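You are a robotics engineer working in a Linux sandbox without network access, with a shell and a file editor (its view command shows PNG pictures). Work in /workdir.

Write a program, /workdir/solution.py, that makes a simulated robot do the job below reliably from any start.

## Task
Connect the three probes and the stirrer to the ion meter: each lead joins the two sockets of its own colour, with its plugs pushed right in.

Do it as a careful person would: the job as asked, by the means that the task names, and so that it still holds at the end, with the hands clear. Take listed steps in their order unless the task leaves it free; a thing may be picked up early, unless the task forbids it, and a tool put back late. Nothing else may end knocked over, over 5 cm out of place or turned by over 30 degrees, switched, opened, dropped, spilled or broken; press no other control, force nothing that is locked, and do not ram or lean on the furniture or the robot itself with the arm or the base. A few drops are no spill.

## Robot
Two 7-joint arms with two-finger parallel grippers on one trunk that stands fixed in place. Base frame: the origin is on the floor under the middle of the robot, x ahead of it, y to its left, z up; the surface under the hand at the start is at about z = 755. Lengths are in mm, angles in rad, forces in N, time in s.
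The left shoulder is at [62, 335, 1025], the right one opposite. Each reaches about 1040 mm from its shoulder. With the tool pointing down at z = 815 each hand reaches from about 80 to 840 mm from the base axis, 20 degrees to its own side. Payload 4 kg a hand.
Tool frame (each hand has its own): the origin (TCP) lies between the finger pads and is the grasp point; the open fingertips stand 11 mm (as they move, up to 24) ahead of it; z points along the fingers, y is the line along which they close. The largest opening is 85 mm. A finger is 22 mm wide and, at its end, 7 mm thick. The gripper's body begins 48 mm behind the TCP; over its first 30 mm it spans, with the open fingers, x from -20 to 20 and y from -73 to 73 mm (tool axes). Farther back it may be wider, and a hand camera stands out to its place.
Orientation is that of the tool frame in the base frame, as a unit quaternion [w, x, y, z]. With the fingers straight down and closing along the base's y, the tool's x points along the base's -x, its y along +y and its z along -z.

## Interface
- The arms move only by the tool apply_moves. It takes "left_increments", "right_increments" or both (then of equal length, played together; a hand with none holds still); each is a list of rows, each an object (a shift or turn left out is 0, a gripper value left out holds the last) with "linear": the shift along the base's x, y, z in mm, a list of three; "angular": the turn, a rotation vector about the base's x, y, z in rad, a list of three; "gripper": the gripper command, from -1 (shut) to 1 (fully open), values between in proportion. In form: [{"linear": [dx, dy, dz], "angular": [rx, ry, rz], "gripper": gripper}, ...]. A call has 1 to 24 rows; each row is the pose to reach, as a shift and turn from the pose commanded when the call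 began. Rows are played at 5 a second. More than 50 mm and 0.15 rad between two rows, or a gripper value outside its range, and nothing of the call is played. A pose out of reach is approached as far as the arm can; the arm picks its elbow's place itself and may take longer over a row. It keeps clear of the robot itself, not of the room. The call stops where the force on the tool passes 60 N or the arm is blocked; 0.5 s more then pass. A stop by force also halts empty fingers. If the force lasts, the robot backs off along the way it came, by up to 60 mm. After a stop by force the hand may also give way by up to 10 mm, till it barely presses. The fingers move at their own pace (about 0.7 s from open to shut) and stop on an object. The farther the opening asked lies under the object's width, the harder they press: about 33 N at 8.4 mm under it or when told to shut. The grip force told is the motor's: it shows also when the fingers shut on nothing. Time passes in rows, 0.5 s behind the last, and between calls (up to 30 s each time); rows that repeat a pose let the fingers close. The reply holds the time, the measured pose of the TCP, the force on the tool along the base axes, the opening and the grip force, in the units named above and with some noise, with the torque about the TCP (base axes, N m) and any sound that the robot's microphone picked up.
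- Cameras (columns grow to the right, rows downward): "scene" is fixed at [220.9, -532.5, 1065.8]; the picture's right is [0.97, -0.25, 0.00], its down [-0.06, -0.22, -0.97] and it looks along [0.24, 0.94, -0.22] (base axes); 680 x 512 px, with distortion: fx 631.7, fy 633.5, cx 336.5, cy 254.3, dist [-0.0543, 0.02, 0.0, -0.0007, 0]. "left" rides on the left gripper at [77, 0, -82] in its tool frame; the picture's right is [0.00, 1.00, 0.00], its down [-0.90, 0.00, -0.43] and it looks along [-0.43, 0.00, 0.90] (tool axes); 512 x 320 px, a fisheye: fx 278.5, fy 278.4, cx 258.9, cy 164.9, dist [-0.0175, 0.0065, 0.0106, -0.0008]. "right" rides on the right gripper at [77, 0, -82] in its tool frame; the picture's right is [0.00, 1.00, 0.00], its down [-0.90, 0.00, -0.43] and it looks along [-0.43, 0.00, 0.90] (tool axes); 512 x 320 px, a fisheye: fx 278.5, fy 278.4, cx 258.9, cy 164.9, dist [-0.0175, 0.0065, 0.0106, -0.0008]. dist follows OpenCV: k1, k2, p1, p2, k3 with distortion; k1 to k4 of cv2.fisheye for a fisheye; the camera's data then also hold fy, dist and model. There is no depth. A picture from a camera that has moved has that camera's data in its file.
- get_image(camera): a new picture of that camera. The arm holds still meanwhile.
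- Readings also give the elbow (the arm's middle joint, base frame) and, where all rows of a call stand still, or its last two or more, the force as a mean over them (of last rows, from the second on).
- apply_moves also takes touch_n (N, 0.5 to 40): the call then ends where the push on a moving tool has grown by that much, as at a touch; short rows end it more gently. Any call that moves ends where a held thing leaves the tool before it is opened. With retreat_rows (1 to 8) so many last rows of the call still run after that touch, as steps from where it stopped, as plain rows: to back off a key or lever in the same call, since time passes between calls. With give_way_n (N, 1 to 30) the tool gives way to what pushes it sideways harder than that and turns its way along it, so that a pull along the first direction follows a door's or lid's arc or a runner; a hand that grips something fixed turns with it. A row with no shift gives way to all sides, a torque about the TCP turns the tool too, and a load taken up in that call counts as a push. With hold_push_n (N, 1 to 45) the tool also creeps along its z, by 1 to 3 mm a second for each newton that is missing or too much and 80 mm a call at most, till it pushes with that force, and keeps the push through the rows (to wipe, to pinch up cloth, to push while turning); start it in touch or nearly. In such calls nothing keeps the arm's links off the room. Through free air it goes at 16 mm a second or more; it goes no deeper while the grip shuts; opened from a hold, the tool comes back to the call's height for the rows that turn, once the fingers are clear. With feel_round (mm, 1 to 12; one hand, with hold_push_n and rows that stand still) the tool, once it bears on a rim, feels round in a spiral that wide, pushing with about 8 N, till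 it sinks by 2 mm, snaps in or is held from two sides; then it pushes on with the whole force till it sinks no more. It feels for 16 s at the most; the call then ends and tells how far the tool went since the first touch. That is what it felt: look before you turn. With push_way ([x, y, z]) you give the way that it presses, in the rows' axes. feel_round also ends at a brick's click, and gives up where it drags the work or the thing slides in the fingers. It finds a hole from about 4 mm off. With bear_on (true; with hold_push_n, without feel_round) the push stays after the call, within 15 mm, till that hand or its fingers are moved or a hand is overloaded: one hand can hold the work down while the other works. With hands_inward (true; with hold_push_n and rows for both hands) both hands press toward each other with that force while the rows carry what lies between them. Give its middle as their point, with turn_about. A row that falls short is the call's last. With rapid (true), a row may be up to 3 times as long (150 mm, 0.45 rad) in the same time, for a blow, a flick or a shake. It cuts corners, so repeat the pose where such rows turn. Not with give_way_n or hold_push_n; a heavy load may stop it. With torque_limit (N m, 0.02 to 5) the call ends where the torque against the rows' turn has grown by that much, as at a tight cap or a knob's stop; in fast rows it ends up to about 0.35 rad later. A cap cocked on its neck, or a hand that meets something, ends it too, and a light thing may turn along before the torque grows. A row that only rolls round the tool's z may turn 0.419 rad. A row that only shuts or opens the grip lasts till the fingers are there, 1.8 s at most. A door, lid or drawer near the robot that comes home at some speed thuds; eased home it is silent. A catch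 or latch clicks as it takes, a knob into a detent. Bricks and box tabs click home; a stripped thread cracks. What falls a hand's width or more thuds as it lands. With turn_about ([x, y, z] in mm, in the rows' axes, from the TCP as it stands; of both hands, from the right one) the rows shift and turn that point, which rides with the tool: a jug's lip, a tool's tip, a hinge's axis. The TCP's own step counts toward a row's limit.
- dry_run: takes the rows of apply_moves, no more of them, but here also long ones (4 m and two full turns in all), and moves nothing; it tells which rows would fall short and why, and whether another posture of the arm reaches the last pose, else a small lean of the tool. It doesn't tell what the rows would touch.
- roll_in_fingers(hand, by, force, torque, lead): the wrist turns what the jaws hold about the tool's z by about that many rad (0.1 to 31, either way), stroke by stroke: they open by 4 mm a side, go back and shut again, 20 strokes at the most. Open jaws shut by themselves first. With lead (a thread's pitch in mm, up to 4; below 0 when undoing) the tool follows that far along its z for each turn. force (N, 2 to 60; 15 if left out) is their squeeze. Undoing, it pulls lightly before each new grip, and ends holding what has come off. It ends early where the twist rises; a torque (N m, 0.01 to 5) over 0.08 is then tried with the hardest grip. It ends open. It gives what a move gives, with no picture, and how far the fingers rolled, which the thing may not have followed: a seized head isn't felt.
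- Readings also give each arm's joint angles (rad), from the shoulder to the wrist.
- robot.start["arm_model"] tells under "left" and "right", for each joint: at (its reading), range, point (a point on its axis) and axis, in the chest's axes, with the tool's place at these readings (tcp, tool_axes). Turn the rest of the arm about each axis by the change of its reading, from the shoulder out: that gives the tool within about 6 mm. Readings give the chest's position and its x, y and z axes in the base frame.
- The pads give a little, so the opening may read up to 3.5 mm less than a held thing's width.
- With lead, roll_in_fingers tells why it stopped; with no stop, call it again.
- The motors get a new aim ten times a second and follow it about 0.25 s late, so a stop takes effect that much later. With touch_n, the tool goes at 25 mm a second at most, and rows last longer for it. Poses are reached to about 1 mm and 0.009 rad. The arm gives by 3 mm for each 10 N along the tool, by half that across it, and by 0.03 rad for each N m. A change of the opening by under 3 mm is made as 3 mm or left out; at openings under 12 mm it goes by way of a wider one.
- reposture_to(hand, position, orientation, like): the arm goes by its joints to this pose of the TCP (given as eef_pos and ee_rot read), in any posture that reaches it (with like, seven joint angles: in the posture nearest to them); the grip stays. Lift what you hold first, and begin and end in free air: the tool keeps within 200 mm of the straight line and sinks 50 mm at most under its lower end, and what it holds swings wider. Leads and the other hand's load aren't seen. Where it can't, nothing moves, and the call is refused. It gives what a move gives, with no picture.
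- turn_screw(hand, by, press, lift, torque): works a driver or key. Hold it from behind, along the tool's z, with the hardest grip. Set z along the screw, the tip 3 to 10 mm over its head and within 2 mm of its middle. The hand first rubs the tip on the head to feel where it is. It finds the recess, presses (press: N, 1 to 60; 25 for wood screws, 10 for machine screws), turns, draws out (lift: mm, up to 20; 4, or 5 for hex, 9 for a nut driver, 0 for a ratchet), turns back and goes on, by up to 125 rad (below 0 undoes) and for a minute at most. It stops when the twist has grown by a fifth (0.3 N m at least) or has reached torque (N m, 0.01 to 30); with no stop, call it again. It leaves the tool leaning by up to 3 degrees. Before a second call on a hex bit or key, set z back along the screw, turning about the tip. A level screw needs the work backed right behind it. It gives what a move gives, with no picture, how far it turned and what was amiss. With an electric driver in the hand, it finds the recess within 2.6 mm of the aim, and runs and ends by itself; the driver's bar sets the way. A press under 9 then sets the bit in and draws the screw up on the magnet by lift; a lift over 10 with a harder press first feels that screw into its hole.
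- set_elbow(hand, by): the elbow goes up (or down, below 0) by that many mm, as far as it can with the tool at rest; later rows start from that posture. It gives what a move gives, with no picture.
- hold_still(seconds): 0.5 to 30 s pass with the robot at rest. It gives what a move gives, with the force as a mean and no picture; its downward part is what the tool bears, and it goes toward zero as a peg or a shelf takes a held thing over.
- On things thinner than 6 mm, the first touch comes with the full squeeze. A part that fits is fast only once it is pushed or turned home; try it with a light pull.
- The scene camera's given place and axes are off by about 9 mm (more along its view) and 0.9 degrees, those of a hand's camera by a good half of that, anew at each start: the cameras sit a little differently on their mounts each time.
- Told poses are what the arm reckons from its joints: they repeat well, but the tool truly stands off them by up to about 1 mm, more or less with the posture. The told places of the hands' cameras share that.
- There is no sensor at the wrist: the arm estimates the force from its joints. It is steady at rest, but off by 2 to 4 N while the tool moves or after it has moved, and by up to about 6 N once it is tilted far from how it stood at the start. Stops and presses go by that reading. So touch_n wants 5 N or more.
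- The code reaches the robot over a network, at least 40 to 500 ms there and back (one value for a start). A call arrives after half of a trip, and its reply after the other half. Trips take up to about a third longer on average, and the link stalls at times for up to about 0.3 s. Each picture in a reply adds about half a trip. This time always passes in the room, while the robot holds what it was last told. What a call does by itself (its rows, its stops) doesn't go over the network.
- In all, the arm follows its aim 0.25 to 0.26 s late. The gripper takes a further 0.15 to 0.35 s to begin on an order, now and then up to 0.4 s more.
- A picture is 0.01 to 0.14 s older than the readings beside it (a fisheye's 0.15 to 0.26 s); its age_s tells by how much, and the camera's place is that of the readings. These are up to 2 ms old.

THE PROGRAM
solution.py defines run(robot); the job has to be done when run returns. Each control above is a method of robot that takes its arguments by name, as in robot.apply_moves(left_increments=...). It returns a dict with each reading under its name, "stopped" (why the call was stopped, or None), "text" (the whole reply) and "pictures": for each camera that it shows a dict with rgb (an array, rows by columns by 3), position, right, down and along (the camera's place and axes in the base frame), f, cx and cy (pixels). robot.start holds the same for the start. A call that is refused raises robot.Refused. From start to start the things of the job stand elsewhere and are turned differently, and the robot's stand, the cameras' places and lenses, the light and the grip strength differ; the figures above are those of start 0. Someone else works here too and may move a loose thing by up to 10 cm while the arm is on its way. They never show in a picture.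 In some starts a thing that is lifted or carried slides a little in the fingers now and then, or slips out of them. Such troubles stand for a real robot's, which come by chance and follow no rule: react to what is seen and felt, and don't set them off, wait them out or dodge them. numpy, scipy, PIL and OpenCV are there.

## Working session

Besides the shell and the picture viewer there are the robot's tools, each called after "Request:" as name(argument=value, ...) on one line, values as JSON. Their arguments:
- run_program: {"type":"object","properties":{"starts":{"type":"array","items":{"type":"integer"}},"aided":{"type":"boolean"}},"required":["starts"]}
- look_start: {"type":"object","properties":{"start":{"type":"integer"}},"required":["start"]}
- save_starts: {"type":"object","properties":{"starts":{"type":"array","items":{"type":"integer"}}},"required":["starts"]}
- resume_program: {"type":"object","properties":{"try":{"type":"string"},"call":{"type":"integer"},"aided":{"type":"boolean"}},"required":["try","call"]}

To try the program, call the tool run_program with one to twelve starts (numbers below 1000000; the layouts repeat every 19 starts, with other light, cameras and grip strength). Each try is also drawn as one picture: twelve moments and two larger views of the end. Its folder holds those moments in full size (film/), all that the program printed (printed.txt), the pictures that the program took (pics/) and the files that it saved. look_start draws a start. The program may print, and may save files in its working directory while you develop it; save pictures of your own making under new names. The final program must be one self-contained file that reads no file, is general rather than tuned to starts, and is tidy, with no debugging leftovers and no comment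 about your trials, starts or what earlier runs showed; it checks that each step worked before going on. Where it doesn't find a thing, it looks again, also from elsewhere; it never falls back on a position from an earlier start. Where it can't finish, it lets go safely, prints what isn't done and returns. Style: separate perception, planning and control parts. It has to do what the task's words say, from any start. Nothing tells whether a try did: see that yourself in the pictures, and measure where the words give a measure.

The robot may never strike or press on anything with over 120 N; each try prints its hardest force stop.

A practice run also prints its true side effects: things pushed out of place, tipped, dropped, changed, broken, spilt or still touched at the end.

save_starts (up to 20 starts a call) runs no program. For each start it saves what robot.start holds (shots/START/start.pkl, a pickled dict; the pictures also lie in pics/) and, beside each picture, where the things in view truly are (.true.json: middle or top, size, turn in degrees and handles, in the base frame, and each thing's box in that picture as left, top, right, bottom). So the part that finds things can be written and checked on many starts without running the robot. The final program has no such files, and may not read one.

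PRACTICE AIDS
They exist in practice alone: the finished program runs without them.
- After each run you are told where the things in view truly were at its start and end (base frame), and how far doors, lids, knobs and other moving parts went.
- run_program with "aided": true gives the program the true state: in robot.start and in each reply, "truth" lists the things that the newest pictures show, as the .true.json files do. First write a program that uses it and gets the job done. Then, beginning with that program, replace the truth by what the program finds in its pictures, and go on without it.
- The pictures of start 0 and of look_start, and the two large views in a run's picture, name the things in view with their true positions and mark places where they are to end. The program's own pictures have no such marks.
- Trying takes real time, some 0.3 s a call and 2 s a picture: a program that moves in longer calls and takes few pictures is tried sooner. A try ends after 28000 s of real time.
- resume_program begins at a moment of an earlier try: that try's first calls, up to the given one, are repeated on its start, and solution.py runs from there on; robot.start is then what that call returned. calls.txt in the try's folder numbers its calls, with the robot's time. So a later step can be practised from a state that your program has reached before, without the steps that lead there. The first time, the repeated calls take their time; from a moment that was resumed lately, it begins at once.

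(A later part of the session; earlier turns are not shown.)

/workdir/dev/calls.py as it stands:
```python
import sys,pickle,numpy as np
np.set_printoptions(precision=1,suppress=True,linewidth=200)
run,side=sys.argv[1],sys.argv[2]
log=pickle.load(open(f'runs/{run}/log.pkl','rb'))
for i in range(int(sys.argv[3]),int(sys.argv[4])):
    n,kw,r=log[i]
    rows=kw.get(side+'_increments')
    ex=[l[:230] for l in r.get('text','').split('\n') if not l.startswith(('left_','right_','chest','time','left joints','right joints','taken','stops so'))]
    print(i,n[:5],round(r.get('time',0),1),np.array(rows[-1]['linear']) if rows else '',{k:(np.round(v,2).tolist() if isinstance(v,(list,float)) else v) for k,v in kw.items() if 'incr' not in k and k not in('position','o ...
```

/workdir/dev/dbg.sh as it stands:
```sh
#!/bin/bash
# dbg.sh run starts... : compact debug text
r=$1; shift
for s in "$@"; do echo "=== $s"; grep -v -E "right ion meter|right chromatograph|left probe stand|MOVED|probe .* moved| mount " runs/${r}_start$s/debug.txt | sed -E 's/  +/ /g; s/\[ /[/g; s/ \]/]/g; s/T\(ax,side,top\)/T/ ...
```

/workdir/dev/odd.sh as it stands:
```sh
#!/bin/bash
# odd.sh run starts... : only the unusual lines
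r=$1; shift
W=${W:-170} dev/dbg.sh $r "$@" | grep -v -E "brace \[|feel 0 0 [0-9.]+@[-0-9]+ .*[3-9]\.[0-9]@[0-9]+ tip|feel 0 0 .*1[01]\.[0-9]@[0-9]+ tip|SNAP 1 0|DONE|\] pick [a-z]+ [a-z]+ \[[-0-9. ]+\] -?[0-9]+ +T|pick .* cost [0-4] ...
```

Request:
run_program(starts=[731902,999331,23777,271828,405060,650123,500005,380004,190006,950011,570015,314159])

```text
start 731902: the program ran to its end; ended at 914 s after 527 calls; force stops 0; side effects: none; picture: runs/025_start731902/film.png
truly, at the start (base frame, mm): yellow lead middle [355.0, 147.0, 758.0]; yellow lead plug middle [365.0, -95.0, 761.0], turned 2.0 degrees; yellow lead plug middle [348.0, 389.0, 761.0], turned 2.0 degrees; blue lead middle [377.0, 254.0, 758.0]; blue lead plug middle [378.0, 12.0, 761.0], turned 0.0 degrees; blue lead plug middle [380.0, 495.0, 761.0], turned 0.0 degrees; red lead middle [442.0, 232.0, 758.0]; red lead plug middle [452.0, -9.0, 761.0], turned 2.0 degrees; red lead plug middle [437.0, 474.0, 761.0], turned 2.0 degrees; green lead middle [485.0, 152.0, 758.0]; green lead plug middle [466.0, -89.0, 761.0], turned -5.0 degrees; green lead plug middle [508.0, 392.0, 761.0], turned -5.0 degrees; autosampler drawer middle [603.0, -202.0, 959.0], slid to 0.0 (shut 0.0, open 150.0); liquid chromatograph pump key middle [526.0, -170.0, 838.0], slid to -0.0 (shut 0.0, open 3.0); liquid chromatograph power switch middle [525.0, -110.0, 809.0], turned to 24.0 degrees (shut 0.0, open 24.0); liquid chromatograph prime key middle [526.0, -220.0, 838.0], slid to -0.0 (shut 0.0, open 3.0)
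truly, at the end (base frame, mm): yellow lead middle [563.0, 199.0, 841.0]; yellow lead plug middle [567.0, 83.0, 789.0], turned 59.0 degrees; yellow lead plug middle [634.0, 269.0, 933.0], turned 155.0 degrees; blue lead middle [556.0, 276.0, 857.0]; blue lead plug middle [603.0, 167.0, 789.0], turned 66.0 degrees; blue lead plug middle [634.0, 349.0, 933.0], turned 156.0 degrees; red lead middle [483.0, 210.0, 770.0]; red lead plug middle [549.0, 40.0, 789.0], turned 65.0 degrees; red lead plug middle [567.0, 270.0, 789.0], turned 90.0 degrees; green lead middle [567.0, 253.0, 830.0]; green lead plug middle [585.0, 125.0, 789.0], turned 64.0 degrees; green lead plug middle [635.0, 309.0, 933.0], turned -115.0 degrees; liquid chromatograph stop key middle [526.0, -365.0, 1103.0], slid to -0.0 (shut 0.0, open 3.0); liquid chromatograph inject key middle [526.0, -365.0, 1139.0], slid to -0.0 (shut 0.0, open 3.0); autosampler drawer middle [603.0, -202.0, 959.0], slid to 0.0 (shut 0.0, open 150.0); liquid chromatograph prime key middle [526.0, -220.0, 838.0], slid to -0.0 (shut 0.0, open 3.0)
truly, parts that move: autosampler drawer slides from 0 (shut) to 150 (open) mm: 0 at the start, 0 to 0 on the way, 0 at the end; liquid chromatograph pump key slides from 0 (shut) to 3 (open) mm: -0 at the start, -0 to -0 on the way, -0 at the end; liquid chromatograph power switch turns from 0 (shut) to 24 (open) degrees: 24 at the start, 24 to 24 on the way, 24 at the end; liquid chromatograph prime key slides from 0 (shut) to 3 (open) mm: -0 at the start, -0 to -0 on the way, -0 at the end; liquid chromatograph stop key slides from 0 (shut) to 3 (open) mm: -0 at the start, -0 to -0 on the way, -0 at the end; liquid chromatograph inject key slides from 0 (shut) to 3 (open) mm: -0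 at the start, -0 to -0 on the way, -0 at the end; column cabinet drawer slides from 0 (shut) to 360 (open) mm: 0 at the start, 0 to 0 on the way, 0 at the end

start 999331: the program ran to its end; ended at 890 s after 489 calls; force stops 0; side effects: none; picture: runs/025_start999331/film.png
truly, at the start (base frame, mm): yellow lead middle [385.0, 146.0, 760.0]; yellow lead plug middle [394.0, -96.0, 761.0], turned -178.0 degrees; yellow lead plug middle [362.0, 387.0, 761.0], turned 13.0 degrees; blue lead middle [378.0, 198.0, 758.0]; blue lead plug middle [358.0, -32.0, 761.0], turned 15.0 degrees; blue lead plug middle [396.0, 434.0, 761.0], turned 8.0 degrees; red lead middle [429.0, 231.0, 758.0]; red lead plug middle [433.0, -11.0, 761.0], turned 1.0 degrees; red lead plug middle [429.0, 473.0, 761.0], turned 1.0 degrees; green lead middle [496.0, 260.0, 758.0]; green lead plug middle [509.0, 19.0, 761.0], turned 3.0 degrees; green lead plug middle [488.0, 502.0, 761.0], turned 3.0 degrees; autosampler drawer middle [603.0, -202.0, 959.0], slid to 0.0 (shut 0.0, open 150.0); liquid chromatograph pump key middle [526.0, -170.0, 838.0], slid to -0.0 (shut 0.0, open 3.0); liquid chromatograph power switch middle [525.0, -110.0, 809.0], turned to 24.0 degrees (shut 0.0, open 24.0); liquid chromatograph prime key middle [526.0, -220.0, 838.0], slid to -0.0 (shut 0.0, open 3.0)
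truly, at the end (base frame, mm): yellow lead middle [569.0, 191.0, 844.0]; yellow lead plug middle [586.0, 71.0, 789.0], turned -85.0 degrees; yellow lead plug middle [631.0, 294.0, 933.0], turned 161.0 degrees; blue lead middle [544.0, 267.0, 863.0]; blue lead plug middle [581.0, 162.0, 789.0], turned -48.0 degrees; blue lead plug middle [622.0, 374.0, 934.0], turned 162.0 degrees; red lead middle [476.0, 121.0, 774.0]; red lead plug middle [589.0, 25.0, 789.0], turned 88.0 degrees; red lead plug middle [564.0, 287.0, 789.0], turned -85.0 degrees; green lead middle [552.0, 238.0, 847.0]; green lead plug middle [583.0, 117.0, 789.0], turned 9.0 degrees; green lead plug middle [626.0, 334.0, 934.0], turned 162.0 degrees; autosampler drawer middle [603.0, -202.0, 959.0], slid to 0.0 (shut 0.0, open 150.0); liquid chromatograph pump key middle [526.0, -170.0, 838.0], slid to -0.0 (shut 0.0, open 3.0); liquid chromatograph power switch middle [525.0, -110.0, 809.0], turned to 24.0 degrees (shut 0.0, open 24.0); liquid chromatograph purge dial middle [504.0, -370.0, 825.0], turned to 0.0 degrees (shut 0.0, open 90.0)
truly, parts that move: autosampler drawer slides from 0 (shut) to 150 (open) mm: 0 at the start, 0 to 0 on the way, 0 at the end; liquid chromatograph pump key slides from 0 (shut) to 3 (open) mm: -0 at the start, -0 to -0 on the way, -0 at the end; liquid chromatograph power switch turns from 0 (shut) to 24 (open) degrees: 24 at the start, 24 to 24 on the way, 24 at the end; liquid chromatograph prime key slides from 0 (shut) to 3 (open) mm: -0 at the start, -0 to -0 on the way, -0 at the end; liquid chromatograph stop key slides from 0 (shut) to 3 (open) mm: -0 at the start, -0 to -0 on the way, -0 at the end; liquid chromatograph inject key slides from 0 (shut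) to 3 (open) mm: -0 at the start, -0 to -0 on the way, -0 at the end; liquid chromatograph purge dial turns from 0 (shut) to 90 (open) degrees: 0 at the start, 0 to 0 on the way, 0 at the end

start 23777: the program ran to its end; ended at 875 s after 533 calls; force stops 0; side effects: none; picture: runs/025_start23777/film.png
truly, at the start (base frame, mm): yellow lead middle [337.0, 219.0, 758.0]; yellow lead plug middle [347.0, -20.0, 761.0], turned 7.0 degrees; yellow lead plug middle [332.0, 458.0, 761.0], turned 5.0 degrees; blue lead middle [360.0, 308.0, 758.0]; blue lead plug middle [374.0, 69.0, 761.0], turned 8.0 degrees; blue lead plug middle [341.0, 546.0, 761.0], turned 4.0 degrees; red lead middle [410.0, 220.0, 758.0]; red lead plug middle [410.0, -21.0, 761.0], turned 0.0 degrees; red lead plug middle [419.0, 461.0, 761.0], turned 1.0 degrees; green lead middle [431.0, 290.0, 758.0]; green lead plug middle [449.0, 50.0, 761.0], turned 4.0 degrees; green lead plug middle [411.0, 527.0, 761.0], turned 0.0 degrees; liquid chromatograph power switch middle [475.0, -60.0, 809.0], turned to 24.0 degrees (shut 0.0, open 24.0); liquid chromatograph pump key middle [476.0, -120.0, 838.0], slid to -0.0 (shut 0.0, open 3.0); autosampler drawer middle [553.0, -152.0, 959.0], slid to 0.0 (shut 0.0, open 150.0); liquid chromatograph prime key middle [476.0, -170.0, 838.0], slid to -0.0 (shut 0.0, open 3.0)
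truly, at the end (base frame, mm): yellow lead middle [508.0, 250.0, 863.0]; yellow lead plug middle [494.0, 131.0, 789.0], turned -28.0 degrees; yellow lead plug middle [596.0, 352.0, 933.0], turned 155.0 degrees; blue lead middle [510.0, 335.0, 866.0]; blue lead plug middle [497.0, 223.0, 789.0], turned -65.0 degrees; blue lead plug middle [610.0, 430.0, 933.0], turned 155.0 degrees; red lead middle [407.0, 237.0, 769.0]; red lead plug middle [492.0, 85.0, 789.0], turned 29.0 degrees; red lead plug middle [530.0, 363.0, 789.0], turned -100.0 degrees; green lead middle [506.0, 294.0, 855.0]; green lead plug middle [495.0, 177.0, 789.0], turned -30.0 degrees; green lead plug middle [603.0, 391.0, 933.0], turned 155.0 degrees; autosampler drawer middle [553.0, -152.0, 959.0], slid to 0.0 (shut 0.0, open 150.0); liquid chromatograph prime key middle [476.0, -170.0, 838.0], slid to -0.0 (shut 0.0, open 3.0); liquid chromatograph pump key middle [476.0, -120.0, 838.0], slid to -0.0 (shut 0.0, open 3.0); liquid chromatograph purge dial middle [454.0, -320.0, 825.0], turned to 0.0 degrees (shut 0.0, open 90.0)
truly, parts that move: liquid chromatograph power switch turns from 0 (shut) to 24 (open) degrees: 24 at the start, 24 to 24 on the way, 24 at the end; liquid chromatograph pump key slides from 0 (shut) to 3 (open) mm: -0 at the start, -0 to -0 on the way, -0 at the end; autosampler drawer slides from 0 (shut) to 150 (open) mm: 0 at the start, 0 to 0 on the way, 0 at the end; liquid chromatograph prime key slides from 0 (shut) to 3 (open) mm: -0 at the start, -0 to -0 on the way, -0 at the end; liquid chromatograph stop key slides from 0 (shut) to 3 (open) mm: -0 at the start, -0 to -0 on the way, -0 at the end; liquid chromatograph inject key slides from 0 (shut) to 3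 (open) mm: -0 at the start, -0 to -0 on the way, -0 at the end; column cabinet drawer slides from 0 (shut) to 360 (open) mm: 0 at the start, 0 to 0 on the way, 0 at the end; liquid chromatograph purge dial turns from 0 (shut) to 90 (open) degrees: 0 at the start, 0 to 0 on the way, 0 at the end

start 271828: the program ran to its end; ended at 934 s after 550 calls; force stops 0; side effects: none; picture: runs/025_start271828/film.png
truly, at the start (base frame, mm): yellow lead middle [437.0, 84.0, 758.0]; yellow lead plug middle [438.0, -156.0, 761.0], turned 2.0 degrees; yellow lead plug middle [488.0, 317.0, 761.0], turned 70.0 degrees; blue lead middle [491.0, 70.0, 757.0]; blue lead plug middle [539.0, -166.0, 761.0], turned 16.0 degrees; blue lead plug middle [448.0, 307.0, 761.0], turned 3.0 degrees; red lead middle [506.0, 151.0, 758.0]; red lead plug middle [498.0, -89.0, 761.0], turned 7.0 degrees; red lead plug middle [520.0, 392.0, 761.0], turned -1.0 degrees; green lead middle [545.0, 153.0, 758.0]; green lead plug middle [537.0, -88.0, 761.0], turned -2.0 degrees; green lead plug middle [556.0, 395.0, 761.0], turned -2.0 degrees; liquid chromatograph power switch middle [575.0, -160.0, 809.0], turned to 24.0 degrees (shut 0.0, open 24.0); liquid chromatograph pump key middle [576.0, -220.0, 838.0], slid to -0.0 (shut 0.0, open 3.0); autosampler drawer middle [653.0, -252.0, 959.0], slid to 0.0 (shut 0.0, open 150.0); liquid chromatograph prime key middle [576.0, -270.0, 838.0], slid to -0.0 (shut 0.0, open 3.0)
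truly, at the end (base frame, mm): yellow lead middle [607.0, 148.0, 849.0]; yellow lead plug middle [584.0, 41.0, 789.0], turned 32.0 degrees; yellow lead plug middle [704.0, 224.0, 933.0], turned 156.0 degrees; blue lead middle [620.0, 242.0, 845.0]; blue lead plug middle [597.0, 132.0, 789.0], turned 14.0 degrees; blue lead plug middle [701.0, 304.0, 933.0], turned -115.0 degrees; red lead middle [493.0, 111.0, 770.0]; red lead plug middle [578.0, -5.0, 789.0], turned 60.0 degrees; red lead plug middle [636.0, 221.0, 789.0], turned 93.0 degrees; green lead middle [608.0, 197.0, 846.0]; green lead plug middle [591.0, 86.0, 789.0], turned 81.0 degrees; green lead plug middle [702.0, 264.0, 933.0], turned -158.0 degrees; liquid chromatograph pump key middle [576.0, -220.0, 838.0], slid to -0.0 (shut 0.0, open 3.0); autosampler drawer middle [653.0, -252.0, 959.0], slid to 0.0 (shut 0.0, open 150.0); liquid chromatograph power switch middle [575.0, -160.0, 809.0], turned to 24.0 degrees (shut 0.0, open 24.0); liquid chromatograph purge dial middle [554.0, -420.0, 825.0], turned to 0.0 degrees (shut 0.0, open 90.0)
truly, parts that move: liquid chromatograph power switch turns from 0 (shut) to 24 (open) degrees: 24 at the start, 24 to 24 on the way, 24 at the end; liquid chromatograph pump key slides from 0 (shut) to 3 (open) mm: -0 at the start, -0 to -0 on the way, -0 at the end; autosampler drawer slides from 0 (shut) to 150 (open) mm: 0 at the start, 0 to 0 on the way, 0 at the end; liquid chromatograph prime key slides from 0 (shut) to 3 (open) mm: -0 at the start, -0 to -0 on the way, -0 at the end; liquid chromatograph stop key slides from 0 (shut) to 3 (open) mm: -0 at the start, -0 to -0 on the way, -0 at the end; liquid chromatograph inject key slides from 0 (shut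) to 3 (open) mm: -0 at the start, -0 to -0 on the way, -0 at the end; liquid chromatograph purge dial turns from 0 (shut) to 90 (open) degrees: 0 at the start, 0 to 0 on the way, 0 at the end

start 405060: the program ran to its end; ended at 898 s after 524 calls; force stops 0; side effects: none; picture: runs/025_start405060/film.png
truly, at the start (base frame, mm): yellow lead middle [346.0, 123.0, 758.0]; yellow lead plug middle [336.0, -119.0, 761.0], turned -3.0 degrees; yellow lead plug middle [360.0, 364.0, 761.0], turned -3.0 degrees; blue lead middle [415.0, 132.0, 758.0]; blue lead plug middle [410.0, -110.0, 761.0], turned -1.0 degrees; blue lead plug middle [424.0, 374.0, 761.0], turned -1.0 degrees; red lead middle [491.0, 126.0, 759.0]; red lead plug middle [488.0, -114.0, 761.0], turned -4.0 degrees; red lead plug middle [479.0, 367.0, 761.0], turned 3.0 degrees; green lead middle [497.0, 204.0, 758.0]; green lead plug middle [499.0, -37.0, 761.0], turned 0.0 degrees; green lead plug middle [492.0, 444.0, 761.0], turned 3.0 degrees; autosampler drawer middle [603.0, -252.0, 959.0], slid to 0.0 (shut 0.0, open 150.0); liquid chromatograph pump key middle [526.0, -220.0, 838.0], slid to -0.0 (shut 0.0, open 3.0); liquid chromatograph power switch middle [525.0, -160.0, 809.0], turned to 24.0 degrees (shut 0.0, open 24.0); liquid chromatograph prime key middle [526.0, -270.0, 838.0], slid to -0.0 (shut 0.0, open 3.0)
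truly, at the end (base frame, mm): yellow lead middle [560.0, 126.0, 853.0]; yellow lead plug middle [587.0, 29.0, 789.0], turned -21.0 degrees; yellow lead plug middle [632.0, 210.0, 933.0], turned 158.0 degrees; blue lead middle [550.0, 209.0, 854.0]; blue lead plug middle [590.0, 121.0, 789.0], turned -29.0 degrees; blue lead plug middle [627.0, 290.0, 933.0], turned 159.0 degrees; red lead middle [462.0, 92.0, 770.0]; red lead plug middle [586.0, -17.0, 789.0], turned 81.0 degrees; red lead plug middle [565.0, 206.0, 789.0], turned -88.0 degrees; green lead middle [563.0, 186.0, 833.0]; green lead plug middle [589.0, 75.0, 789.0], turned -24.0 degrees; green lead plug middle [630.0, 250.0, 933.0], turned 159.0 degrees; autosampler drawer middle [603.0, -252.0, 959.0], slid to 0.0 (shut 0.0, open 150.0); liquid chromatograph pump key middle [526.0, -220.0, 838.0], slid to -0.0 (shut 0.0, open 3.0); liquid chromatograph prime key middle [526.0, -270.0, 838.0], slid to -0.0 (shut 0.0, open 3.0); liquid chromatograph power switch middle [525.0, -160.0, 809.0], turned to 24.0 degrees (shut 0.0, open 24.0)
truly, parts that move: autosampler drawer slides from 0 (shut) to 150 (open) mm: 0 at the start, 0 to 0 on the way, 0 at the end; liquid chromatograph pump key slides from 0 (shut) to 3 (open) mm: -0 at the start, -0 to -0 on the way, -0 at the end; liquid chromatograph power switch turns from 0 (shut) to 24 (open) degrees: 24 at the start, 24 to 24 on the way, 24 at the end; liquid chromatograph prime key slides from 0 (shut) to 3 (open) mm: -0 at the start, -0 to -0 on the way, -0 at the end; liquid chromatograph stop key slides from 0 (shut) to 3 (open) mm: -0 at the start, -0 to -0 on the way, -0 at the end; liquid chromatograph inject key slides from 0 (shut) to 3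 (open) mm: -0 at the start, -0 to -0 on the way, -0 at the end; column cabinet drawer slides from 0 (shut) to 360 (open) mm: 0 at the start, 0 to 0 on the way, 0 at the end

start 650123: the program ran to its end; ended at 914 s after 526 calls; force stops 0; side effects: none; picture: runs/025_start650123/film.png
truly, at the start (base frame, mm): yellow lead middle [411.0, 228.0, 758.0]; yellow lead plug middle [406.0, -14.0, 761.0], turned -1.0 degrees; yellow lead plug middle [421.0, 470.0, 761.0], turned -2.0 degrees; blue lead middle [462.0, 272.0, 758.0]; blue lead plug middle [455.0, 30.0, 761.0], turned -2.0 degrees; blue lead plug middle [473.0, 513.0, 761.0], turned -2.0 degrees; red lead middle [526.0, 190.0, 759.0]; red lead plug middle [527.0, -49.0, 761.0], turned 2.0 degrees; red lead plug middle [533.0, 428.0, 761.0], turned -9.0 degrees; green lead middle [506.0, 245.0, 758.0]; green lead plug middle [510.0, 6.0, 761.0], turned 10.0 degrees; green lead plug middle [520.0, 486.0, 761.0], turned -2.0 degrees; autosampler drawer middle [653.0, -152.0, 959.0], slid to 0.0 (shut 0.0, open 150.0); liquid chromatograph pump key middle [576.0, -120.0, 838.0], slid to -0.0 (shut 0.0, open 3.0); liquid chromatograph power switch middle [575.0, -60.0, 809.0], turned to 24.0 degrees (shut 0.0, open 24.0); liquid chromatograph prime key middle [576.0, -170.0, 838.0], slid to -0.0 (shut 0.0, open 3.0)
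truly, at the end (base frame, mm): yellow lead middle [575.0, 258.0, 855.0]; yellow lead plug middle [611.0, 141.0, 789.0], turned 75.0 degrees; yellow lead plug middle [646.0, 354.0, 933.0], turned 162.0 degrees; blue lead middle [582.0, 339.0, 856.0]; blue lead plug middle [631.0, 231.0, 789.0], turned 76.0 degrees; blue lead plug middle [636.0, 434.0, 933.0], turned -152.0 degrees; red lead middle [481.0, 227.0, 772.0]; red lead plug middle [601.0, 96.0, 789.0], turned 20.0 degrees; red lead plug middle [579.0, 346.0, 789.0], turned -84.0 degrees; green lead middle [583.0, 298.0, 845.0]; green lead plug middle [621.0, 186.0, 789.0], turned 74.0 degrees; green lead plug middle [641.0, 394.0, 933.0], turned 163.0 degrees; liquid chromatograph prime key middle [576.0, -170.0, 838.0], slid to -0.0 (shut 0.0, open 3.0); autosampler drawer middle [653.0, -152.0, 959.0], slid to 0.0 (shut 0.0, open 150.0); liquid chromatograph pump key middle [576.0, -120.0, 838.0], slid to -0.0 (shut 0.0, open 3.0); liquid chromatograph purge dial middle [554.0, -320.0, 825.0], turned to 0.0 degrees (shut 0.0, open 90.0)
truly, parts that move: autosampler drawer slides from 0 (shut) to 150 (open) mm: 0 at the start, 0 to 0 on the way, 0 at the end; liquid chromatograph pump key slides from 0 (shut) to 3 (open) mm: -0 at the start, -0 to -0 on the way, -0 at the end; liquid chromatograph power switch turns from 0 (shut) to 24 (open) degrees: 24 at the start, 24 to 24 on the way, 24 at the end; liquid chromatograph prime key slides from 0 (shut) to 3 (open) mm: -0 at the start, -0 to -0 on the way, -0 at the end; liquid chromatograph stop key slides from 0 (shut) to 3 (open) mm: -0 at the start, -0 to -0 on the way, -0 at the end; liquid chromatograph inject key slides from 0 (shut) to 3 (open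) mm: -0 at the start, -0 to -0 on the way, -0 at the end; column cabinet drawer slides from 0 (shut) to 360 (open) mm: 0 at the start, 0 to 0 on the way, 0 at the end; liquid chromatograph purge dial turns from 0 (shut) to 90 (open) degrees: 0 at the start, 0 to 0 on the way, 0 at the end

start 500005: the program ran to its end; ended at 956 s after 550 calls; force stops 0; side effects: none; picture: runs/025_start500005/film.png
truly, at the start (base frame, mm): yellow lead middle [372.0, 78.0, 758.0]; yellow lead plug middle [371.0, -164.0, 761.0], turned -2.0 degrees; yellow lead plug middle [383.0, 320.0, 761.0], turned -1.0 degrees; blue lead middle [342.0, 213.0, 758.0]; blue lead plug middle [343.0, -29.0, 761.0], turned 0.0 degrees; blue lead plug middle [345.0, 454.0, 761.0], turned 0.0 degrees; red lead middle [403.0, 169.0, 758.0]; red lead plug middle [393.0, -73.0, 761.0], turned -4.0 degrees; red lead plug middle [413.0, 411.0, 761.0], turned -3.0 degrees; green lead middle [437.0, 209.0, 758.0]; green lead plug middle [424.0, -32.0, 761.0], turned -4.0 degrees; green lead plug middle [455.0, 450.0, 761.0], turned -3.0 degrees; liquid chromatograph power switch middle [475.0, -160.0, 809.0], turned to 24.0 degrees (shut 0.0, open 24.0); autosampler drawer middle [553.0, -252.0, 959.0], slid to 0.0 (shut 0.0, open 150.0); liquid chromatograph pump key middle [476.0, -220.0, 838.0], slid to -0.0 (shut 0.0, open 3.0); liquid chromatograph prime key middle [476.0, -270.0, 838.0], slid to -0.0 (shut 0.0, open 3.0)
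truly, at the end (base frame, mm): yellow lead middle [496.0, 139.0, 850.0]; yellow lead plug middle [524.0, 20.0, 789.0], turned -32.0 degrees; yellow lead plug middle [560.0, 258.0, 934.0], turned 141.0 degrees; blue lead middle [462.0, 214.0, 870.0]; blue lead plug middle [503.0, 110.0, 789.0], turned 12.0 degrees; blue lead plug middle [540.0, 335.0, 933.0], turned 149.0 degrees; red lead middle [422.0, 92.0, 772.0]; red lead plug middle [535.0, -25.0, 789.0], turned 31.0 degrees; red lead plug middle [495.0, 241.0, 789.0], turned -78.0 degrees; green lead middle [474.0, 174.0, 856.0]; green lead plug middle [513.0, 65.0, 789.0], turned -4.0 degrees; green lead plug middle [550.0, 296.0, 933.0], turned 149.0 degrees; liquid chromatograph stop key middle [476.0, -415.0, 1103.0], slid to -0.0 (shut 0.0, open 3.0); liquid chromatograph inject key middle [476.0, -415.0, 1139.0], slid to -0.0 (shut 0.0, open 3.0); autosampler drawer middle [553.0, -252.0, 959.0], slid to 0.0 (shut 0.0, open 150.0); liquid chromatograph pump key middle [476.0, -220.0, 838.0], slid to -0.0 (shut 0.0, open 3.0)
truly, parts that move: liquid chromatograph power switch turns from 0 (shut) to 24 (open) degrees: 24 at the start, 24 to 24 on the way, 24 at the end; autosampler drawer slides from 0 (shut) to 150 (open) mm: 0 at the start, 0 to 0 on the way, 0 at the end; liquid chromatograph pump key slides from 0 (shut) to 3 (open) mm: -0 at the start, -0 to -0 on the way, -0 at the end; liquid chromatograph prime key slides from 0 (shut) to 3 (open) mm: -0 at the start, -0 to -0 on the way, -0 at the end; liquid chromatograph stop key slides from 0 (shut) to 3 (open) mm: -0 at the start, -0 to -0 on the way, -0 at the end; liquid chromatograph inject key slides from 0 (shut) to 3 (open) mm: -0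 at the start, -0 to -0 on the way, -0 at the end; column cabinet drawer slides from 0 (shut) to 360 (open) mm: 0 at the start, 0 to 0 on the way, 0 at the end

start 380004: the program ran to its end; ended at 1032 s after 549 calls; force stops 0; side effects: none; picture: runs/025_start380004/film.png
truly, at the start (base frame, mm): yellow lead middle [317.0, 211.0, 758.0]; yellow lead plug middle [314.0, -30.0, 761.0], turned -1.0 degrees; yellow lead plug middle [325.0, 453.0, 761.0], turned -4.0 degrees; blue lead middle [359.0, 144.0, 758.0]; blue lead plug middle [370.0, -96.0, 761.0], turned 5.0 degrees; blue lead plug middle [401.0, 378.0, 762.0], turned 69.0 degrees; red lead middle [401.0, 232.0, 758.0]; red lead plug middle [382.0, -7.0, 761.0], turned -1.0 degrees; red lead plug middle [419.0, 472.0, 761.0], turned -3.0 degrees; green lead middle [419.0, 159.0, 758.0]; green lead plug middle [433.0, -78.0, 761.0], turned -7.0 degrees; green lead plug middle [382.0, 394.0, 761.0], turned -12.0 degrees; liquid chromatograph power switch middle [475.0, -110.0, 809.0], turned to 24.0 degrees (shut 0.0, open 24.0); autosampler drawer middle [553.0, -202.0, 959.0], slid to 0.0 (shut 0.0, open 150.0); liquid chromatograph pump key middle [476.0, -170.0, 838.0], slid to -0.0 (shut 0.0, open 3.0); liquid chromatograph prime key middle [476.0, -220.0, 838.0], slid to -0.0 (shut 0.0, open 3.0)
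truly, at the end (base frame, mm): yellow lead middle [487.0, 220.0, 857.0]; yellow lead plug middle [496.0, 91.0, 789.0], turned -52.0 degrees; yellow lead plug middle [572.0, 321.0, 933.0], turned 154.0 degrees; blue lead middle [483.0, 300.0, 854.0]; blue lead plug middle [520.0, 180.0, 789.0], turned 67.0 degrees; blue lead plug middle [555.0, 399.0, 933.0], turned 160.0 degrees; red lead middle [404.0, 218.0, 789.0]; red lead plug middle [484.0, 47.0, 789.0], turned 74.0 degrees; red lead plug middle [507.0, 306.0, 789.0], turned -82.0 degrees; green lead middle [477.0, 238.0, 866.0]; green lead plug middle [508.0, 135.0, 789.0], turned 66.0 degrees; green lead plug middle [563.0, 359.0, 933.0], turned -162.0 degrees; autosampler drawer middle [553.0, -202.0, 959.0], slid to 0.0 (shut 0.0, open 150.0); liquid chromatograph prime key middle [476.0, -220.0, 838.0], slid to -0.0 (shut 0.0, open 3.0); liquid chromatograph pump key middle [476.0, -170.0, 838.0], slid to -0.0 (shut 0.0, open 3.0); liquid chromatograph power switch middle [475.0, -110.0, 809.0], turned to 24.0 degrees (shut 0.0, open 24.0)
truly, parts that move: liquid chromatograph power switch turns from 0 (shut) to 24 (open) degrees: 24 at the start, 24 to 24 on the way, 24 at the end; autosampler drawer slides from 0 (shut) to 150 (open) mm: 0 at the start, 0 to 0 on the way, 0 at the end; liquid chromatograph pump key slides from 0 (shut) to 3 (open) mm: -0 at the start, -0 to -0 on the way, -0 at the end; liquid chromatograph prime key slides from 0 (shut) to 3 (open) mm: -0 at the start, -0 to -0 on the way, -0 at the end; liquid chromatograph stop key slides from 0 (shut) to 3 (open) mm: -0 at the start, -0 to -0 on the way, -0 at the end; liquid chromatograph inject key slides from 0 (shut) to 3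 (open) mm: -0 at the start, -0 to -0 on the way, -0 at the end

start 190006: the program ran to its end; ended at 920 s after 536 calls; force stops 0; side effects: none; picture: runs/025_start190006/film.png
truly, at the start (base frame, mm): yellow lead middle [418.0, 203.0, 758.0]; yellow lead plug middle [414.0, -39.0, 761.0], turned -1.0 degrees; yellow lead plug middle [426.0, 444.0, 761.0], turned -1.0 degrees; blue lead middle [445.0, 295.0, 758.0]; blue lead plug middle [457.0, 54.0, 761.0], turned 3.0 degrees; blue lead plug middle [437.0, 537.0, 761.0], turned 3.0 degrees; red lead middle [497.0, 262.0, 758.0]; red lead plug middle [507.0, 21.0, 761.0], turned 2.0 degrees; red lead plug middle [490.0, 504.0, 761.0], turned 2.0 degrees; green lead middle [554.0, 279.0, 758.0]; green lead plug middle [542.0, 37.0, 761.0], turned -3.0 degrees; green lead plug middle [569.0, 520.0, 761.0], turned -3.0 degrees; liquid chromatograph pump key middle [576.0, -120.0, 838.0], slid to -0.0 (shut 0.0, open 3.0); liquid chromatograph power switch middle [575.0, -60.0, 809.0], turned to 24.0 degrees (shut 0.0, open 24.0); autosampler drawer middle [653.0, -152.0, 959.0], slid to 0.0 (shut 0.0, open 150.0); liquid chromatograph prime key middle [576.0, -170.0, 838.0], slid to -0.0 (shut 0.0, open 3.0)
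truly, at the end (base frame, mm): yellow lead middle [567.0, 234.0, 854.0]; yellow lead plug middle [599.0, 123.0, 789.0], turned 73.0 degrees; yellow lead plug middle [645.0, 322.0, 933.0], turned 158.0 degrees; blue lead middle [576.0, 316.0, 853.0]; blue lead plug middle [616.0, 213.0, 789.0], turned 75.0 degrees; blue lead plug middle [643.0, 402.0, 933.0], turned 157.0 degrees; red lead middle [478.0, 218.0, 767.0]; red lead plug middle [590.0, 78.0, 789.0], turned 70.0 degrees; red lead plug middle [577.0, 320.0, 789.0], turned -84.0 degrees; green lead middle [576.0, 296.0, 829.0]; green lead plug middle [607.0, 169.0, 789.0], turned 67.0 degrees; green lead plug middle [644.0, 362.0, 933.0], turned 157.0 degrees; liquid chromatograph stop key middle [576.0, -315.0, 1103.0], slid to -0.0 (shut 0.0, open 3.0); liquid chromatograph inject key middle [576.0, -315.0, 1139.0], slid to -0.0 (shut 0.0, open 3.0); liquid chromatograph prime key middle [576.0, -170.0, 838.0], slid to -0.0 (shut 0.0, open 3.0); autosampler drawer middle [653.0, -152.0, 959.0], slid to 0.0 (shut 0.0, open 150.0)
truly, parts that move: liquid chromatograph pump key slides from 0 (shut) to 3 (open) mm: -0 at the start, -0 to -0 on the way, -0 at the end; liquid chromatograph power switch turns from 0 (shut) to 24 (open) degrees: 24 at the start, 24 to 24 on the way, 24 at the end; autosampler drawer slides from 0 (shut) to 150 (open) mm: 0 at the start, 0 to 0 on the way, 0 at the end; liquid chromatograph prime key slides from 0 (shut) to 3 (open) mm: -0 at the start, -0 to -0 on the way, -0 at the end; liquid chromatograph stop key slides from 0 (shut) to 3 (open) mm: -0 at the start, -0 to -0 on the way, -0 at the end; liquid chromatograph inject key slides from 0 (shut) to 3 (open) mm: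 -0 at the start, -0 to -0 on the way, -0 at the end

start 950011: the program ran to its end; ended at 951 s after 578 calls; force stops 0; side effects: none; picture: runs/025_start950011/film.png
truly, at the start (base frame, mm): yellow lead middle [398.0, 265.0, 758.0]; yellow lead plug middle [390.0, 24.0, 761.0], turned -2.0 degrees; yellow lead plug middle [410.0, 507.0, 761.0], turned -2.0 degrees; blue lead middle [480.0, 138.0, 758.0]; blue lead plug middle [492.0, -103.0, 761.0], turned 6.0 degrees; blue lead plug middle [464.0, 378.0, 761.0], turned 6.0 degrees; red lead middle [492.0, 83.0, 758.0]; red lead plug middle [543.0, -152.0, 761.0], turned 7.0 degrees; red lead plug middle [417.0, 313.0, 761.0], turned 19.0 degrees; green lead middle [541.0, 195.0, 758.0]; green lead plug middle [542.0, -47.0, 761.0], turned 0.0 degrees; green lead plug middle [543.0, 436.0, 761.0], turned 0.0 degrees; probe stand middle [677.0, 347.0, 837.0], turned -87.0 degrees; liquid chromatograph power switch middle [575.0, -110.0, 809.0], turned to 24.0 degrees (shut 0.0, open 24.0); liquid chromatograph pump key middle [576.0, -170.0, 838.0], slid to -0.0 (shut 0.0, open 3.0); autosampler drawer middle [653.0, -202.0, 959.0], slid to 0.0 (shut 0.0, open 150.0)
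truly, at the end (base frame, mm): yellow lead middle [570.0, 213.0, 853.0]; yellow lead plug middle [585.0, 98.0, 789.0], turned 3.0 degrees; yellow lead plug middle [653.0, 305.0, 933.0], turned 159.0 degrees; blue lead middle [565.0, 295.0, 870.0]; blue lead plug middle [594.0, 189.0, 789.0], turned -101.0 degrees; blue lead plug middle [648.0, 385.0, 933.0], turned -112.0 degrees; red lead middle [487.0, 178.0, 777.0]; red lead plug middle [581.0, 52.0, 789.0], turned 34.0 degrees; red lead plug middle [586.0, 302.0, 789.0], turned -89.0 degrees; green lead middle [557.0, 246.0, 855.0]; green lead plug middle [590.0, 143.0, 789.0], turned 7.0 degrees; green lead plug middle [651.0, 345.0, 933.0], turned 158.0 degrees; liquid chromatograph stop key middle [576.0, -365.0, 1103.0], slid to -0.0 (shut 0.0, open 3.0); liquid chromatograph inject key middle [576.0, -365.0, 1139.0], slid to -0.0 (shut 0.0, open 3.0); autosampler drawer middle [653.0, -202.0, 959.0], slid to 0.0 (shut 0.0, open 150.0); liquid chromatograph prime key middle [576.0, -220.0, 838.0], slid to -0.0 (shut 0.0, open 3.0)
truly, parts that move: liquid chromatograph power switch turns from 0 (shut) to 24 (open) degrees: 24 at the start, 24 to 24 on the way, 24 at the end; liquid chromatograph pump key slides from 0 (shut) to 3 (open) mm: -0 at the start, -0 to -0 on the way, -0 at the end; autosampler drawer slides from 0 (shut) to 150 (open) mm: 0 at the start, 0 to 0 on the way, 0 at the end; liquid chromatograph stop key slides from 0 (shut) to 3 (open) mm: -0 at the start, -0 to -0 on the way, -0 at the end; liquid chromatograph inject key slides from 0 (shut) to 3 (open) mm: -0 at the start, -0 to -0 on the way, -0 at the end; liquid chromatograph prime key slides from 0 (shut) to 3 (open) mm: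 -0 at the start, -0 to -0 on the way, -0 at the end

start 570015: the program ran to its end; ended at 849 s after 522 calls; force stops 0; side effects: none; picture: runs/025_start570015/film.png
truly, at the start (base frame, mm): yellow lead middle [463.0, 183.0, 758.0]; yellow lead plug middle [463.0, -58.0, 761.0], turned 0.0 degrees; yellow lead plug middle [467.0, 425.0, 761.0], turned 0.0 degrees; blue lead middle [519.0, 207.0, 759.0]; blue lead plug middle [510.0, -34.0, 761.0], turned 81.0 degrees; blue lead plug middle [521.0, 448.0, 761.0], turned -3.0 degrees; red lead middle [515.0, 74.0, 758.0]; red lead plug middle [490.0, -161.0, 761.0], turned 2.0 degrees; red lead plug middle [544.0, 311.0, 761.0], turned 81.0 degrees; green lead middle [571.0, 104.0, 758.0]; green lead plug middle [543.0, -136.0, 761.0], turned -7.0 degrees; green lead plug middle [602.0, 343.0, 761.0], turned -7.0 degrees; liquid chromatograph power switch middle [625.0, -160.0, 809.0], turned to 24.0 degrees (shut 0.0, open 24.0); liquid chromatograph pump key middle [626.0, -220.0, 838.0], slid to -0.0 (shut 0.0, open 3.0); autosampler drawer middle [703.0, -252.0, 959.0], slid to 0.0 (shut 0.0, open 150.0); liquid chromatograph prime key middle [626.0, -270.0, 838.0], slid to -0.0 (shut 0.0, open 3.0)
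truly, at the end (base frame, mm): yellow lead middle [650.0, 189.0, 853.0]; yellow lead plug middle [668.0, 47.0, 789.0], turned 87.0 degrees; yellow lead plug middle [745.0, 248.0, 934.0], turned -171.0 degrees; blue lead middle [629.0, 269.0, 848.0]; blue lead plug middle [671.0, 139.0, 789.0], turned 9.0 degrees; blue lead plug middle [704.0, 316.0, 933.0], turned -172.0 degrees; red lead middle [563.0, 100.0, 770.0]; red lead plug middle [667.0, 1.0, 789.0], turned -54.0 degrees; red lead plug middle [687.0, 213.0, 789.0], turned 124.0 degrees; green lead middle [639.0, 218.0, 840.0]; green lead plug middle [669.0, 93.0, 789.0], turned 87.0 degrees; green lead plug middle [724.0, 282.0, 933.0], turned -83.0 degrees; liquid chromatograph pump key middle [626.0, -220.0, 838.0], slid to -0.0 (shut 0.0, open 3.0); autosampler drawer middle [703.0, -252.0, 959.0], slid to 0.0 (shut 0.0, open 150.0); liquid chromatograph power switch middle [625.0, -160.0, 809.0], turned to 24.0 degrees (shut 0.0, open 24.0); liquid chromatograph purge dial middle [604.0, -420.0, 825.0], turned to 0.0 degrees (shut 0.0, open 90.0)
truly, parts that move: liquid chromatograph power switch turns from 0 (shut) to 24 (open) degrees: 24 at the start, 24 to 24 on the way, 24 at the end; liquid chromatograph pump key slides from 0 (shut) to 3 (open) mm: -0 at the start, -0 to -0 on the way, -0 at the end; autosampler drawer slides from 0 (shut) to 150 (open) mm: 0 at the start, 0 to 0 on the way, 0 at the end; liquid chromatograph prime key slides from 0 (shut) to 3 (open) mm: -0 at the start, -0 to -0 on the way, -0 at the end; liquid chromatograph stop key slides from 0 (shut) to 3 (open) mm: -0 at the start, -0 to -0 on the way, -0 at the end; liquid chromatograph inject key slides from 0 (shut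) to 3 (open) mm: -0 at the start, -0 to -0 on the way, -0 at the end; column cabinet drawer slides from 0 (shut) to 360 (open) mm: 0 at the start, 0 to 0 on the way, 0 at the end; liquid chromatograph purge dial turns from 0 (shut) to 90 (open) degrees: 0 at the start, 0 to 0 on the way, 0 at the end

start 314159: the program ran to its end; ended at 1023 s after 523 calls; force stops 0; side effects: none; picture: runs/025_start314159/film.png
truly, at the start (base frame, mm): yellow lead middle [356.0, 85.0, 758.0]; yellow lead plug middle [371.0, -156.0, 761.0], turned 3.0 degrees; yellow lead plug middle [345.0, 327.0, 761.0], turned 3.0 degrees; blue lead middle [397.0, 158.0, 758.0]; blue lead plug middle [406.0, -84.0, 761.0], turned 2.0 degrees; blue lead plug middle [391.0, 399.0, 761.0], turned 2.0 degrees; red lead middle [469.0, 130.0, 758.0]; red lead plug middle [474.0, -112.0, 761.0], turned 1.0 degrees; red lead plug middle [468.0, 372.0, 761.0], turned 1.0 degrees; green lead middle [501.0, 203.0, 758.0]; green lead plug middle [495.0, -39.0, 761.0], turned -2.0 degrees; green lead plug middle [511.0, 444.0, 761.0], turned -2.0 degrees; probe stand middle [677.0, 338.0, 837.0], turned -91.0 degrees; autosampler drawer middle [603.0, -252.0, 959.0], slid to 0.0 (shut 0.0, open 150.0); liquid chromatograph power switch middle [525.0, -160.0, 809.0], turned to 24.0 degrees (shut 0.0, open 24.0); liquid chromatograph pump key middle [526.0, -220.0, 838.0], slid to -0.0 (shut 0.0, open 3.0)
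truly, at the end (base frame, mm): yellow lead middle [567.0, 191.0, 862.0]; yellow lead plug middle [565.0, 67.0, 789.0], turned 16.0 degrees; yellow lead plug middle [651.0, 298.0, 933.0], turned 154.0 degrees; blue lead middle [562.0, 276.0, 866.0]; blue lead plug middle [571.0, 159.0, 789.0], turned -62.0 degrees; blue lead plug middle [652.0, 378.0, 933.0], turned 155.0 degrees; red lead middle [475.0, 138.0, 776.0]; red lead plug middle [561.0, 21.0, 789.0], turned 58.0 degrees; red lead plug middle [583.0, 299.0, 789.0], turned -91.0 degrees; green lead middle [555.0, 238.0, 854.0]; green lead plug middle [568.0, 113.0, 789.0], turned 14.0 degrees; green lead plug middle [651.0, 338.0, 933.0], turned 155.0 degrees; liquid chromatograph stop key middle [526.0, -415.0, 1103.0], slid to -0.0 (shut 0.0, open 3.0); liquid chromatograph inject key middle [526.0, -415.0, 1139.0], slid to -0.0 (shut 0.0, open 3.0); autosampler drawer middle [603.0, -252.0, 959.0], slid to 0.0 (shut 0.0, open 150.0); liquid chromatograph pump key middle [526.0, -220.0, 838.0], slid to -0.0 (shut 0.0, open 3.0)
truly, parts that move: autosampler drawer slides from 0 (shut) to 150 (open) mm: 0 at the start, 0 to 0 on the way, 0 at the end; liquid chromatograph power switch turns from 0 (shut) to 24 (open) degrees: 24 at the start, 24 to 24 on the way, 24 at the end; liquid chromatograph pump key slides from 0 (shut) to 3 (open) mm: -0 at the start, -0 to -0 on the way, -0 at the end; liquid chromatograph prime key slides from 0 (shut) to 3 (open) mm: -0 at the start, -0 to -0 on the way, -0 at the end; liquid chromatograph stop key slides from 0 (shut) to 3 (open) mm: -0 at the start, -0 to -0 on the way, -0 at the end; liquid chromatograph inject key slides from 0 (shut) to 3 (open) mm: -0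 at the start, -0 to -0 on the way, -0 at the end; column cabinet drawer slides from 0 (shut) to 360 (open) mm: 0 at the start, 0 to 0 on the way, 0 at the end
```

```bash
cd /workdir; dev/odd.sh 025 731902 999331 23777 271828 405060 650123 500005 380004 190006 950011 570015 314159 | grep -v -E "aim True|HIGH|lay down|tilt/skew" | cut -c1-150; grep -l -E "leant|blocked" runs/025_*/debug.txt; grep -h MOVED runs/025_*/debug.txt | head
```

```text
=== 731902
[88] pick right red [452.3 -8.8] -88 
[149] pick right yellow [365.8 -93.7] -88 
[207] pick right blue [378.6 12.1] -91 
[393] pick left yellow [341.1 460.6] 92 
[487] pick left blue [378.8 497.6] 70 
=== 999331
[84] pick right green [509.2 18.8] -88 
[137] pick right red [432.8 -10.4] -89 
[190] pick right blue [358.6 -32.1] -77 
[243] pick right yellow [394.5 -94.8] -90 
[304] pick right red [428.9 417.3] 87 
[368] pick left yellow [355.8 385.1] 96 
[410] pick left green [486.7 490.4] 79 
[452] pick left blue [395.5 440.8] 71 
=== 23777
[87] height -4.1 opening 12.1 grip 37.9
[104] pick right green [453.9 42.5] -41 
[157] pick right blue [373.5 69.] -83 
[210] pick right yellow [347.4 -20.5] -86 
[451] pick left green [410. 498.3] 53 
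[493] pick left blue [341.9 546.3] 83 
=== 271828
[81] green right [536.8 -88.4] -93 cost 11.1 -19.2
# 93 stopped in row 3 (right hand): the held thing left the tool
the right hand was stopped: stopped in row 3 (right hand): the held thing left the tool
[99] green right [535.2 -85.8] -104 cost 15.1 -11.6
[102] pick right yellow [437.5 -155.] -90 
[156] green right [535.4 -85.8] -103 cost 15.1 -11.6
[242] pick right red [497. -89.4] -88 
[298] pick right green [450.9 -75.7] -96 
[371] held: back 24.2 side 0.0 opening 12.7 
[428] pick left yellow [504.5 353.5] 58 
[470] pick left green [564. 418.9] 69 
[512] pick left blue [436.2 302.2] 110 
=== 405060
[103] pick right green [453.8 -37.4] -88 
[159] pick right blue [409.9 -109.2] -92 
[267] pick right yellow [335.9 -118.4] -92 
[394] pick left yellow [358.5 362.7] 79 
[438] pick left green [492. 440.5] 77 
[483] pick left blue [425. 384.7] 59 
=== 650123
[86] pick right green [510. 5.7] -81 
[140] pick right blue [454.4 33.7] -81 
[191] pick right yellow [406.2 -14.] -94 
[341] pick right red [500.6 380.3] 58 
[405] pick left yellow [427.9 494.9] 68 
[445] pick left green [525.1 498.4] 48 
[487] pick left blue [466.2 518.] 66 
=== 500005
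[86] pick right green [424.4 -30.9] -94 
[141] pick right red [393.8 -71.6] -93 
[195] pick right yellow [371.6 -162.6] -90 
[253] pick right blue [343.5 -28.] -90 
[317] pick right red [408.9 378.3] 87 
[463] pick left green [399.6 406.4] 65 
=== 380004
[81] pick right red [382.2 -7.1] -95 
[136] pick right blue [370.7 -96.2] -84 
[188] pick right yellow [315. -29.7] -87 
[265] pick right green [410.4 -73.] -63 
[450] height 4.6 opening 12.0 grip 30.2
[465] pick left green [362.4 404.9] 82 
[512] pick left blue [442.4 439.8] 61 
=== 190006
[103] pick right green [531.2 49.5] -61 
[151] pick right blue [455.3 51.5] -89 
[203] pick right red [506.4 18.7] -87 
[259] pick right yellow [412. -41.] -94 
[412] pick left yellow [456.5 431.7] 67 
[496] pick left blue [439.5 538.8] 82 
=== 950011
[83] green right [541.5 -46.9] -87 cost 9.0 -15.8
[109] pick right green [451.6 -48.] -86 
[161] pick right yellow [390.3 23.7] -92 
[266] red right [542.4 -154.1] -82 cost inf +0.0
[266] fetch right red end [546. -177.] len 473+0 pinch [532.7 -93.] -75 cost 3.7 to [441.1 -40.3 824.7]
[278] aside -0.8 height 0.2 opening 2.8
[280] drawn to [440.6 -40.7 824.4] F [-1.7 -1.2 0.6] opening 2.8
# 281 stopped in row 5 (right hand): the force on the tool changed by as much as was asked
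[454] pick left yellow [409.4 481.3] 86 
[496] pick left green [549.3 439.8] 45 
[539] pick left blue [456.4 385.1] 104 
=== 570015
[86] pick right blue [509.3 -32.9] -98 
[141] pick right green [542.4 -135.5] -95 
[202] pick right yellow [463.1 -57.7] -92 
[258] pick right red [489.6 -159.2] -91 
[318] pick right red [544.9 326.1] 58 
[389] pick left yellow [466.1 409.9] 92 
[442] height -2.2 opening 11.9 grip 43.9
[445] held: back 29.0 side -0.7 opening 11.9 
[479] pick left blue [520.2 449.4] 74 
[504] feel 0 0 1.7@6 1.7@10 1.8@14 tip [0.3 -0.2] F [1.1 -1.3] 
[511] feel 0 -2.5 3.9@4 5.5@7 9.9@8 tip [0.3 -2.3] F [0.5 -4.4] 
=== 314159
[143] pick right blue [405.7 -83.2] -85 
[196] pick right yellow [371.3 -155.4] -89 
[250] pick right red [473. -111.1] -89 
[313] pick right red [467.7 371.7] 88 
[402] pick left yellow [378.5 333.2] 70 
[412] held: back 22.9 side 0.5 opening 12.0 
[441] pick left green [524.5 466.] 65 
[466] feel 0 0 0.7@5 1.8@8 2.8@13 tip [-0.5 -0.2] F [0.4 -0.6] 
[487] pick left blue [394.2 417.9] 64 
[22] MOVED ion meter [614. 134.] [611. 131.] 3
[60] MOVED ion meter [611. 131.] [614. 146.] 0
[67] MOVED ion meter [587.  83.] [581.  98.] 0
[55] MOVED ion meter [524. 110.] [509. 107.] -3
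```

```bash
cd /workdir && W=170 dev/dbg.sh 025 271828 | sed -n '1,12p'; python3 dev/calls.py 025_start271828 right 84 97 | cut -c1-200; cat runs/025_start271828/printed.txt | head -5; grep -l "left the tool" runs/*/debug.txt
```

```text
=== 271828
[81] green right [536.8 -88.4] -93 cost 11.1 -19.2
[84] pick right green [536.7 -87.9] -91 tilt/skew [12. -20.] -2.5 cost 11.8 HIGH 
[92] height -0.3 opening 11.3 grip 29.8
# 93 stopped in row 3 (right hand): the held thing left the tool
the right hand was stopped: stopped in row 3 (right hand): the held thing left the tool
[99] green right [535.2 -85.8] -104 cost 15.1 -11.6
[102] pick right yellow [437.5 -155.] -90 
[111] height 0.1 opening 12.0 grip 30.2
[114] held: back 26.9 side -0.2 opening 12.0 
[128] brace [159.6 -22.6 78.7] F [8.4 -1.8 25.4] gap 94
[138] feel 0 0 3.2@5 4.4@8 5.6@12 tip [-0.3 0.1] F [-2.9 -1.2] 
84 get_i 0  {} None None None
85 apply 167.6 [ -7.2 -22.7 -25.5] {} [533.0, -89.9, 825.0] [0.0, 2.5, 0.6] 35.5
86 apply 169.4 [  0.2   0.1 -23.8] {'touch_n': 14} [533.3, -89.5, 801.7] [0.2, -1.0, -0.6] 35.5
87 apply 170.4 [-0.1 -0.3 -0.5] {'touch_n': 14} [533.4, -89.0, 800.7] [0.8, -0.3, 0.3] 35.5
88 apply 171.4 [-0.2 -0.8  0.5] {'touch_n': 14} [533.3, -90.4, 801.0] [0.2, 0.8, 0.3] 35.5
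89 apply 172.4 [-0.1  0.6  0.2] {'touch_n': 14} [533.4, -89.4, 801.9] [0.4, 0.8, -0.5] 35.5
90 apply 174.0 [ -0.2  -0.4 -16.7] {'touch_n': 5} [532.7, -90.4, 784.9] [1.2, 1.5, 1.4] 35.5
91 apply 175.8 [0. 0. 0.] {} [534.1, -89.9, 787.6] [1.0, 0.2, 4.1] 11.3
92 apply 176.6 [0. 0. 0.] {} [534.0, -89.9, 787.6] [1.1, 0.2, 4.0] 11.3
93 apply 177.5 [ 0.  0. 55.] {} [532.5, -89.8, 812.9] [0.3, 0.0, -0.4] 0.0 stopped in row 3 (right hand): the held thing left the tool; the commanded pose is now the measured one
94 apply 179.1 [0. 0. 0.] {} [532.4, -90.1, 813.3] [0.5, 0.6, 0.5] 28.1
95 apply 179.9 [0. 0. 0.] {} [532.4, -90.1, 813.3] [0.7, 0.7, 0.4] 28.1
96 apply 183.1 [ 0.  0. 60.] {'touch_n': 15} [532.8, -89.9, 873.0] [-0.5, 0.0, -1.8] 28.1
runs/021_start412/debug.txt
runs/021_start565/debug.txt
runs/025_start271828/debug.txt
```

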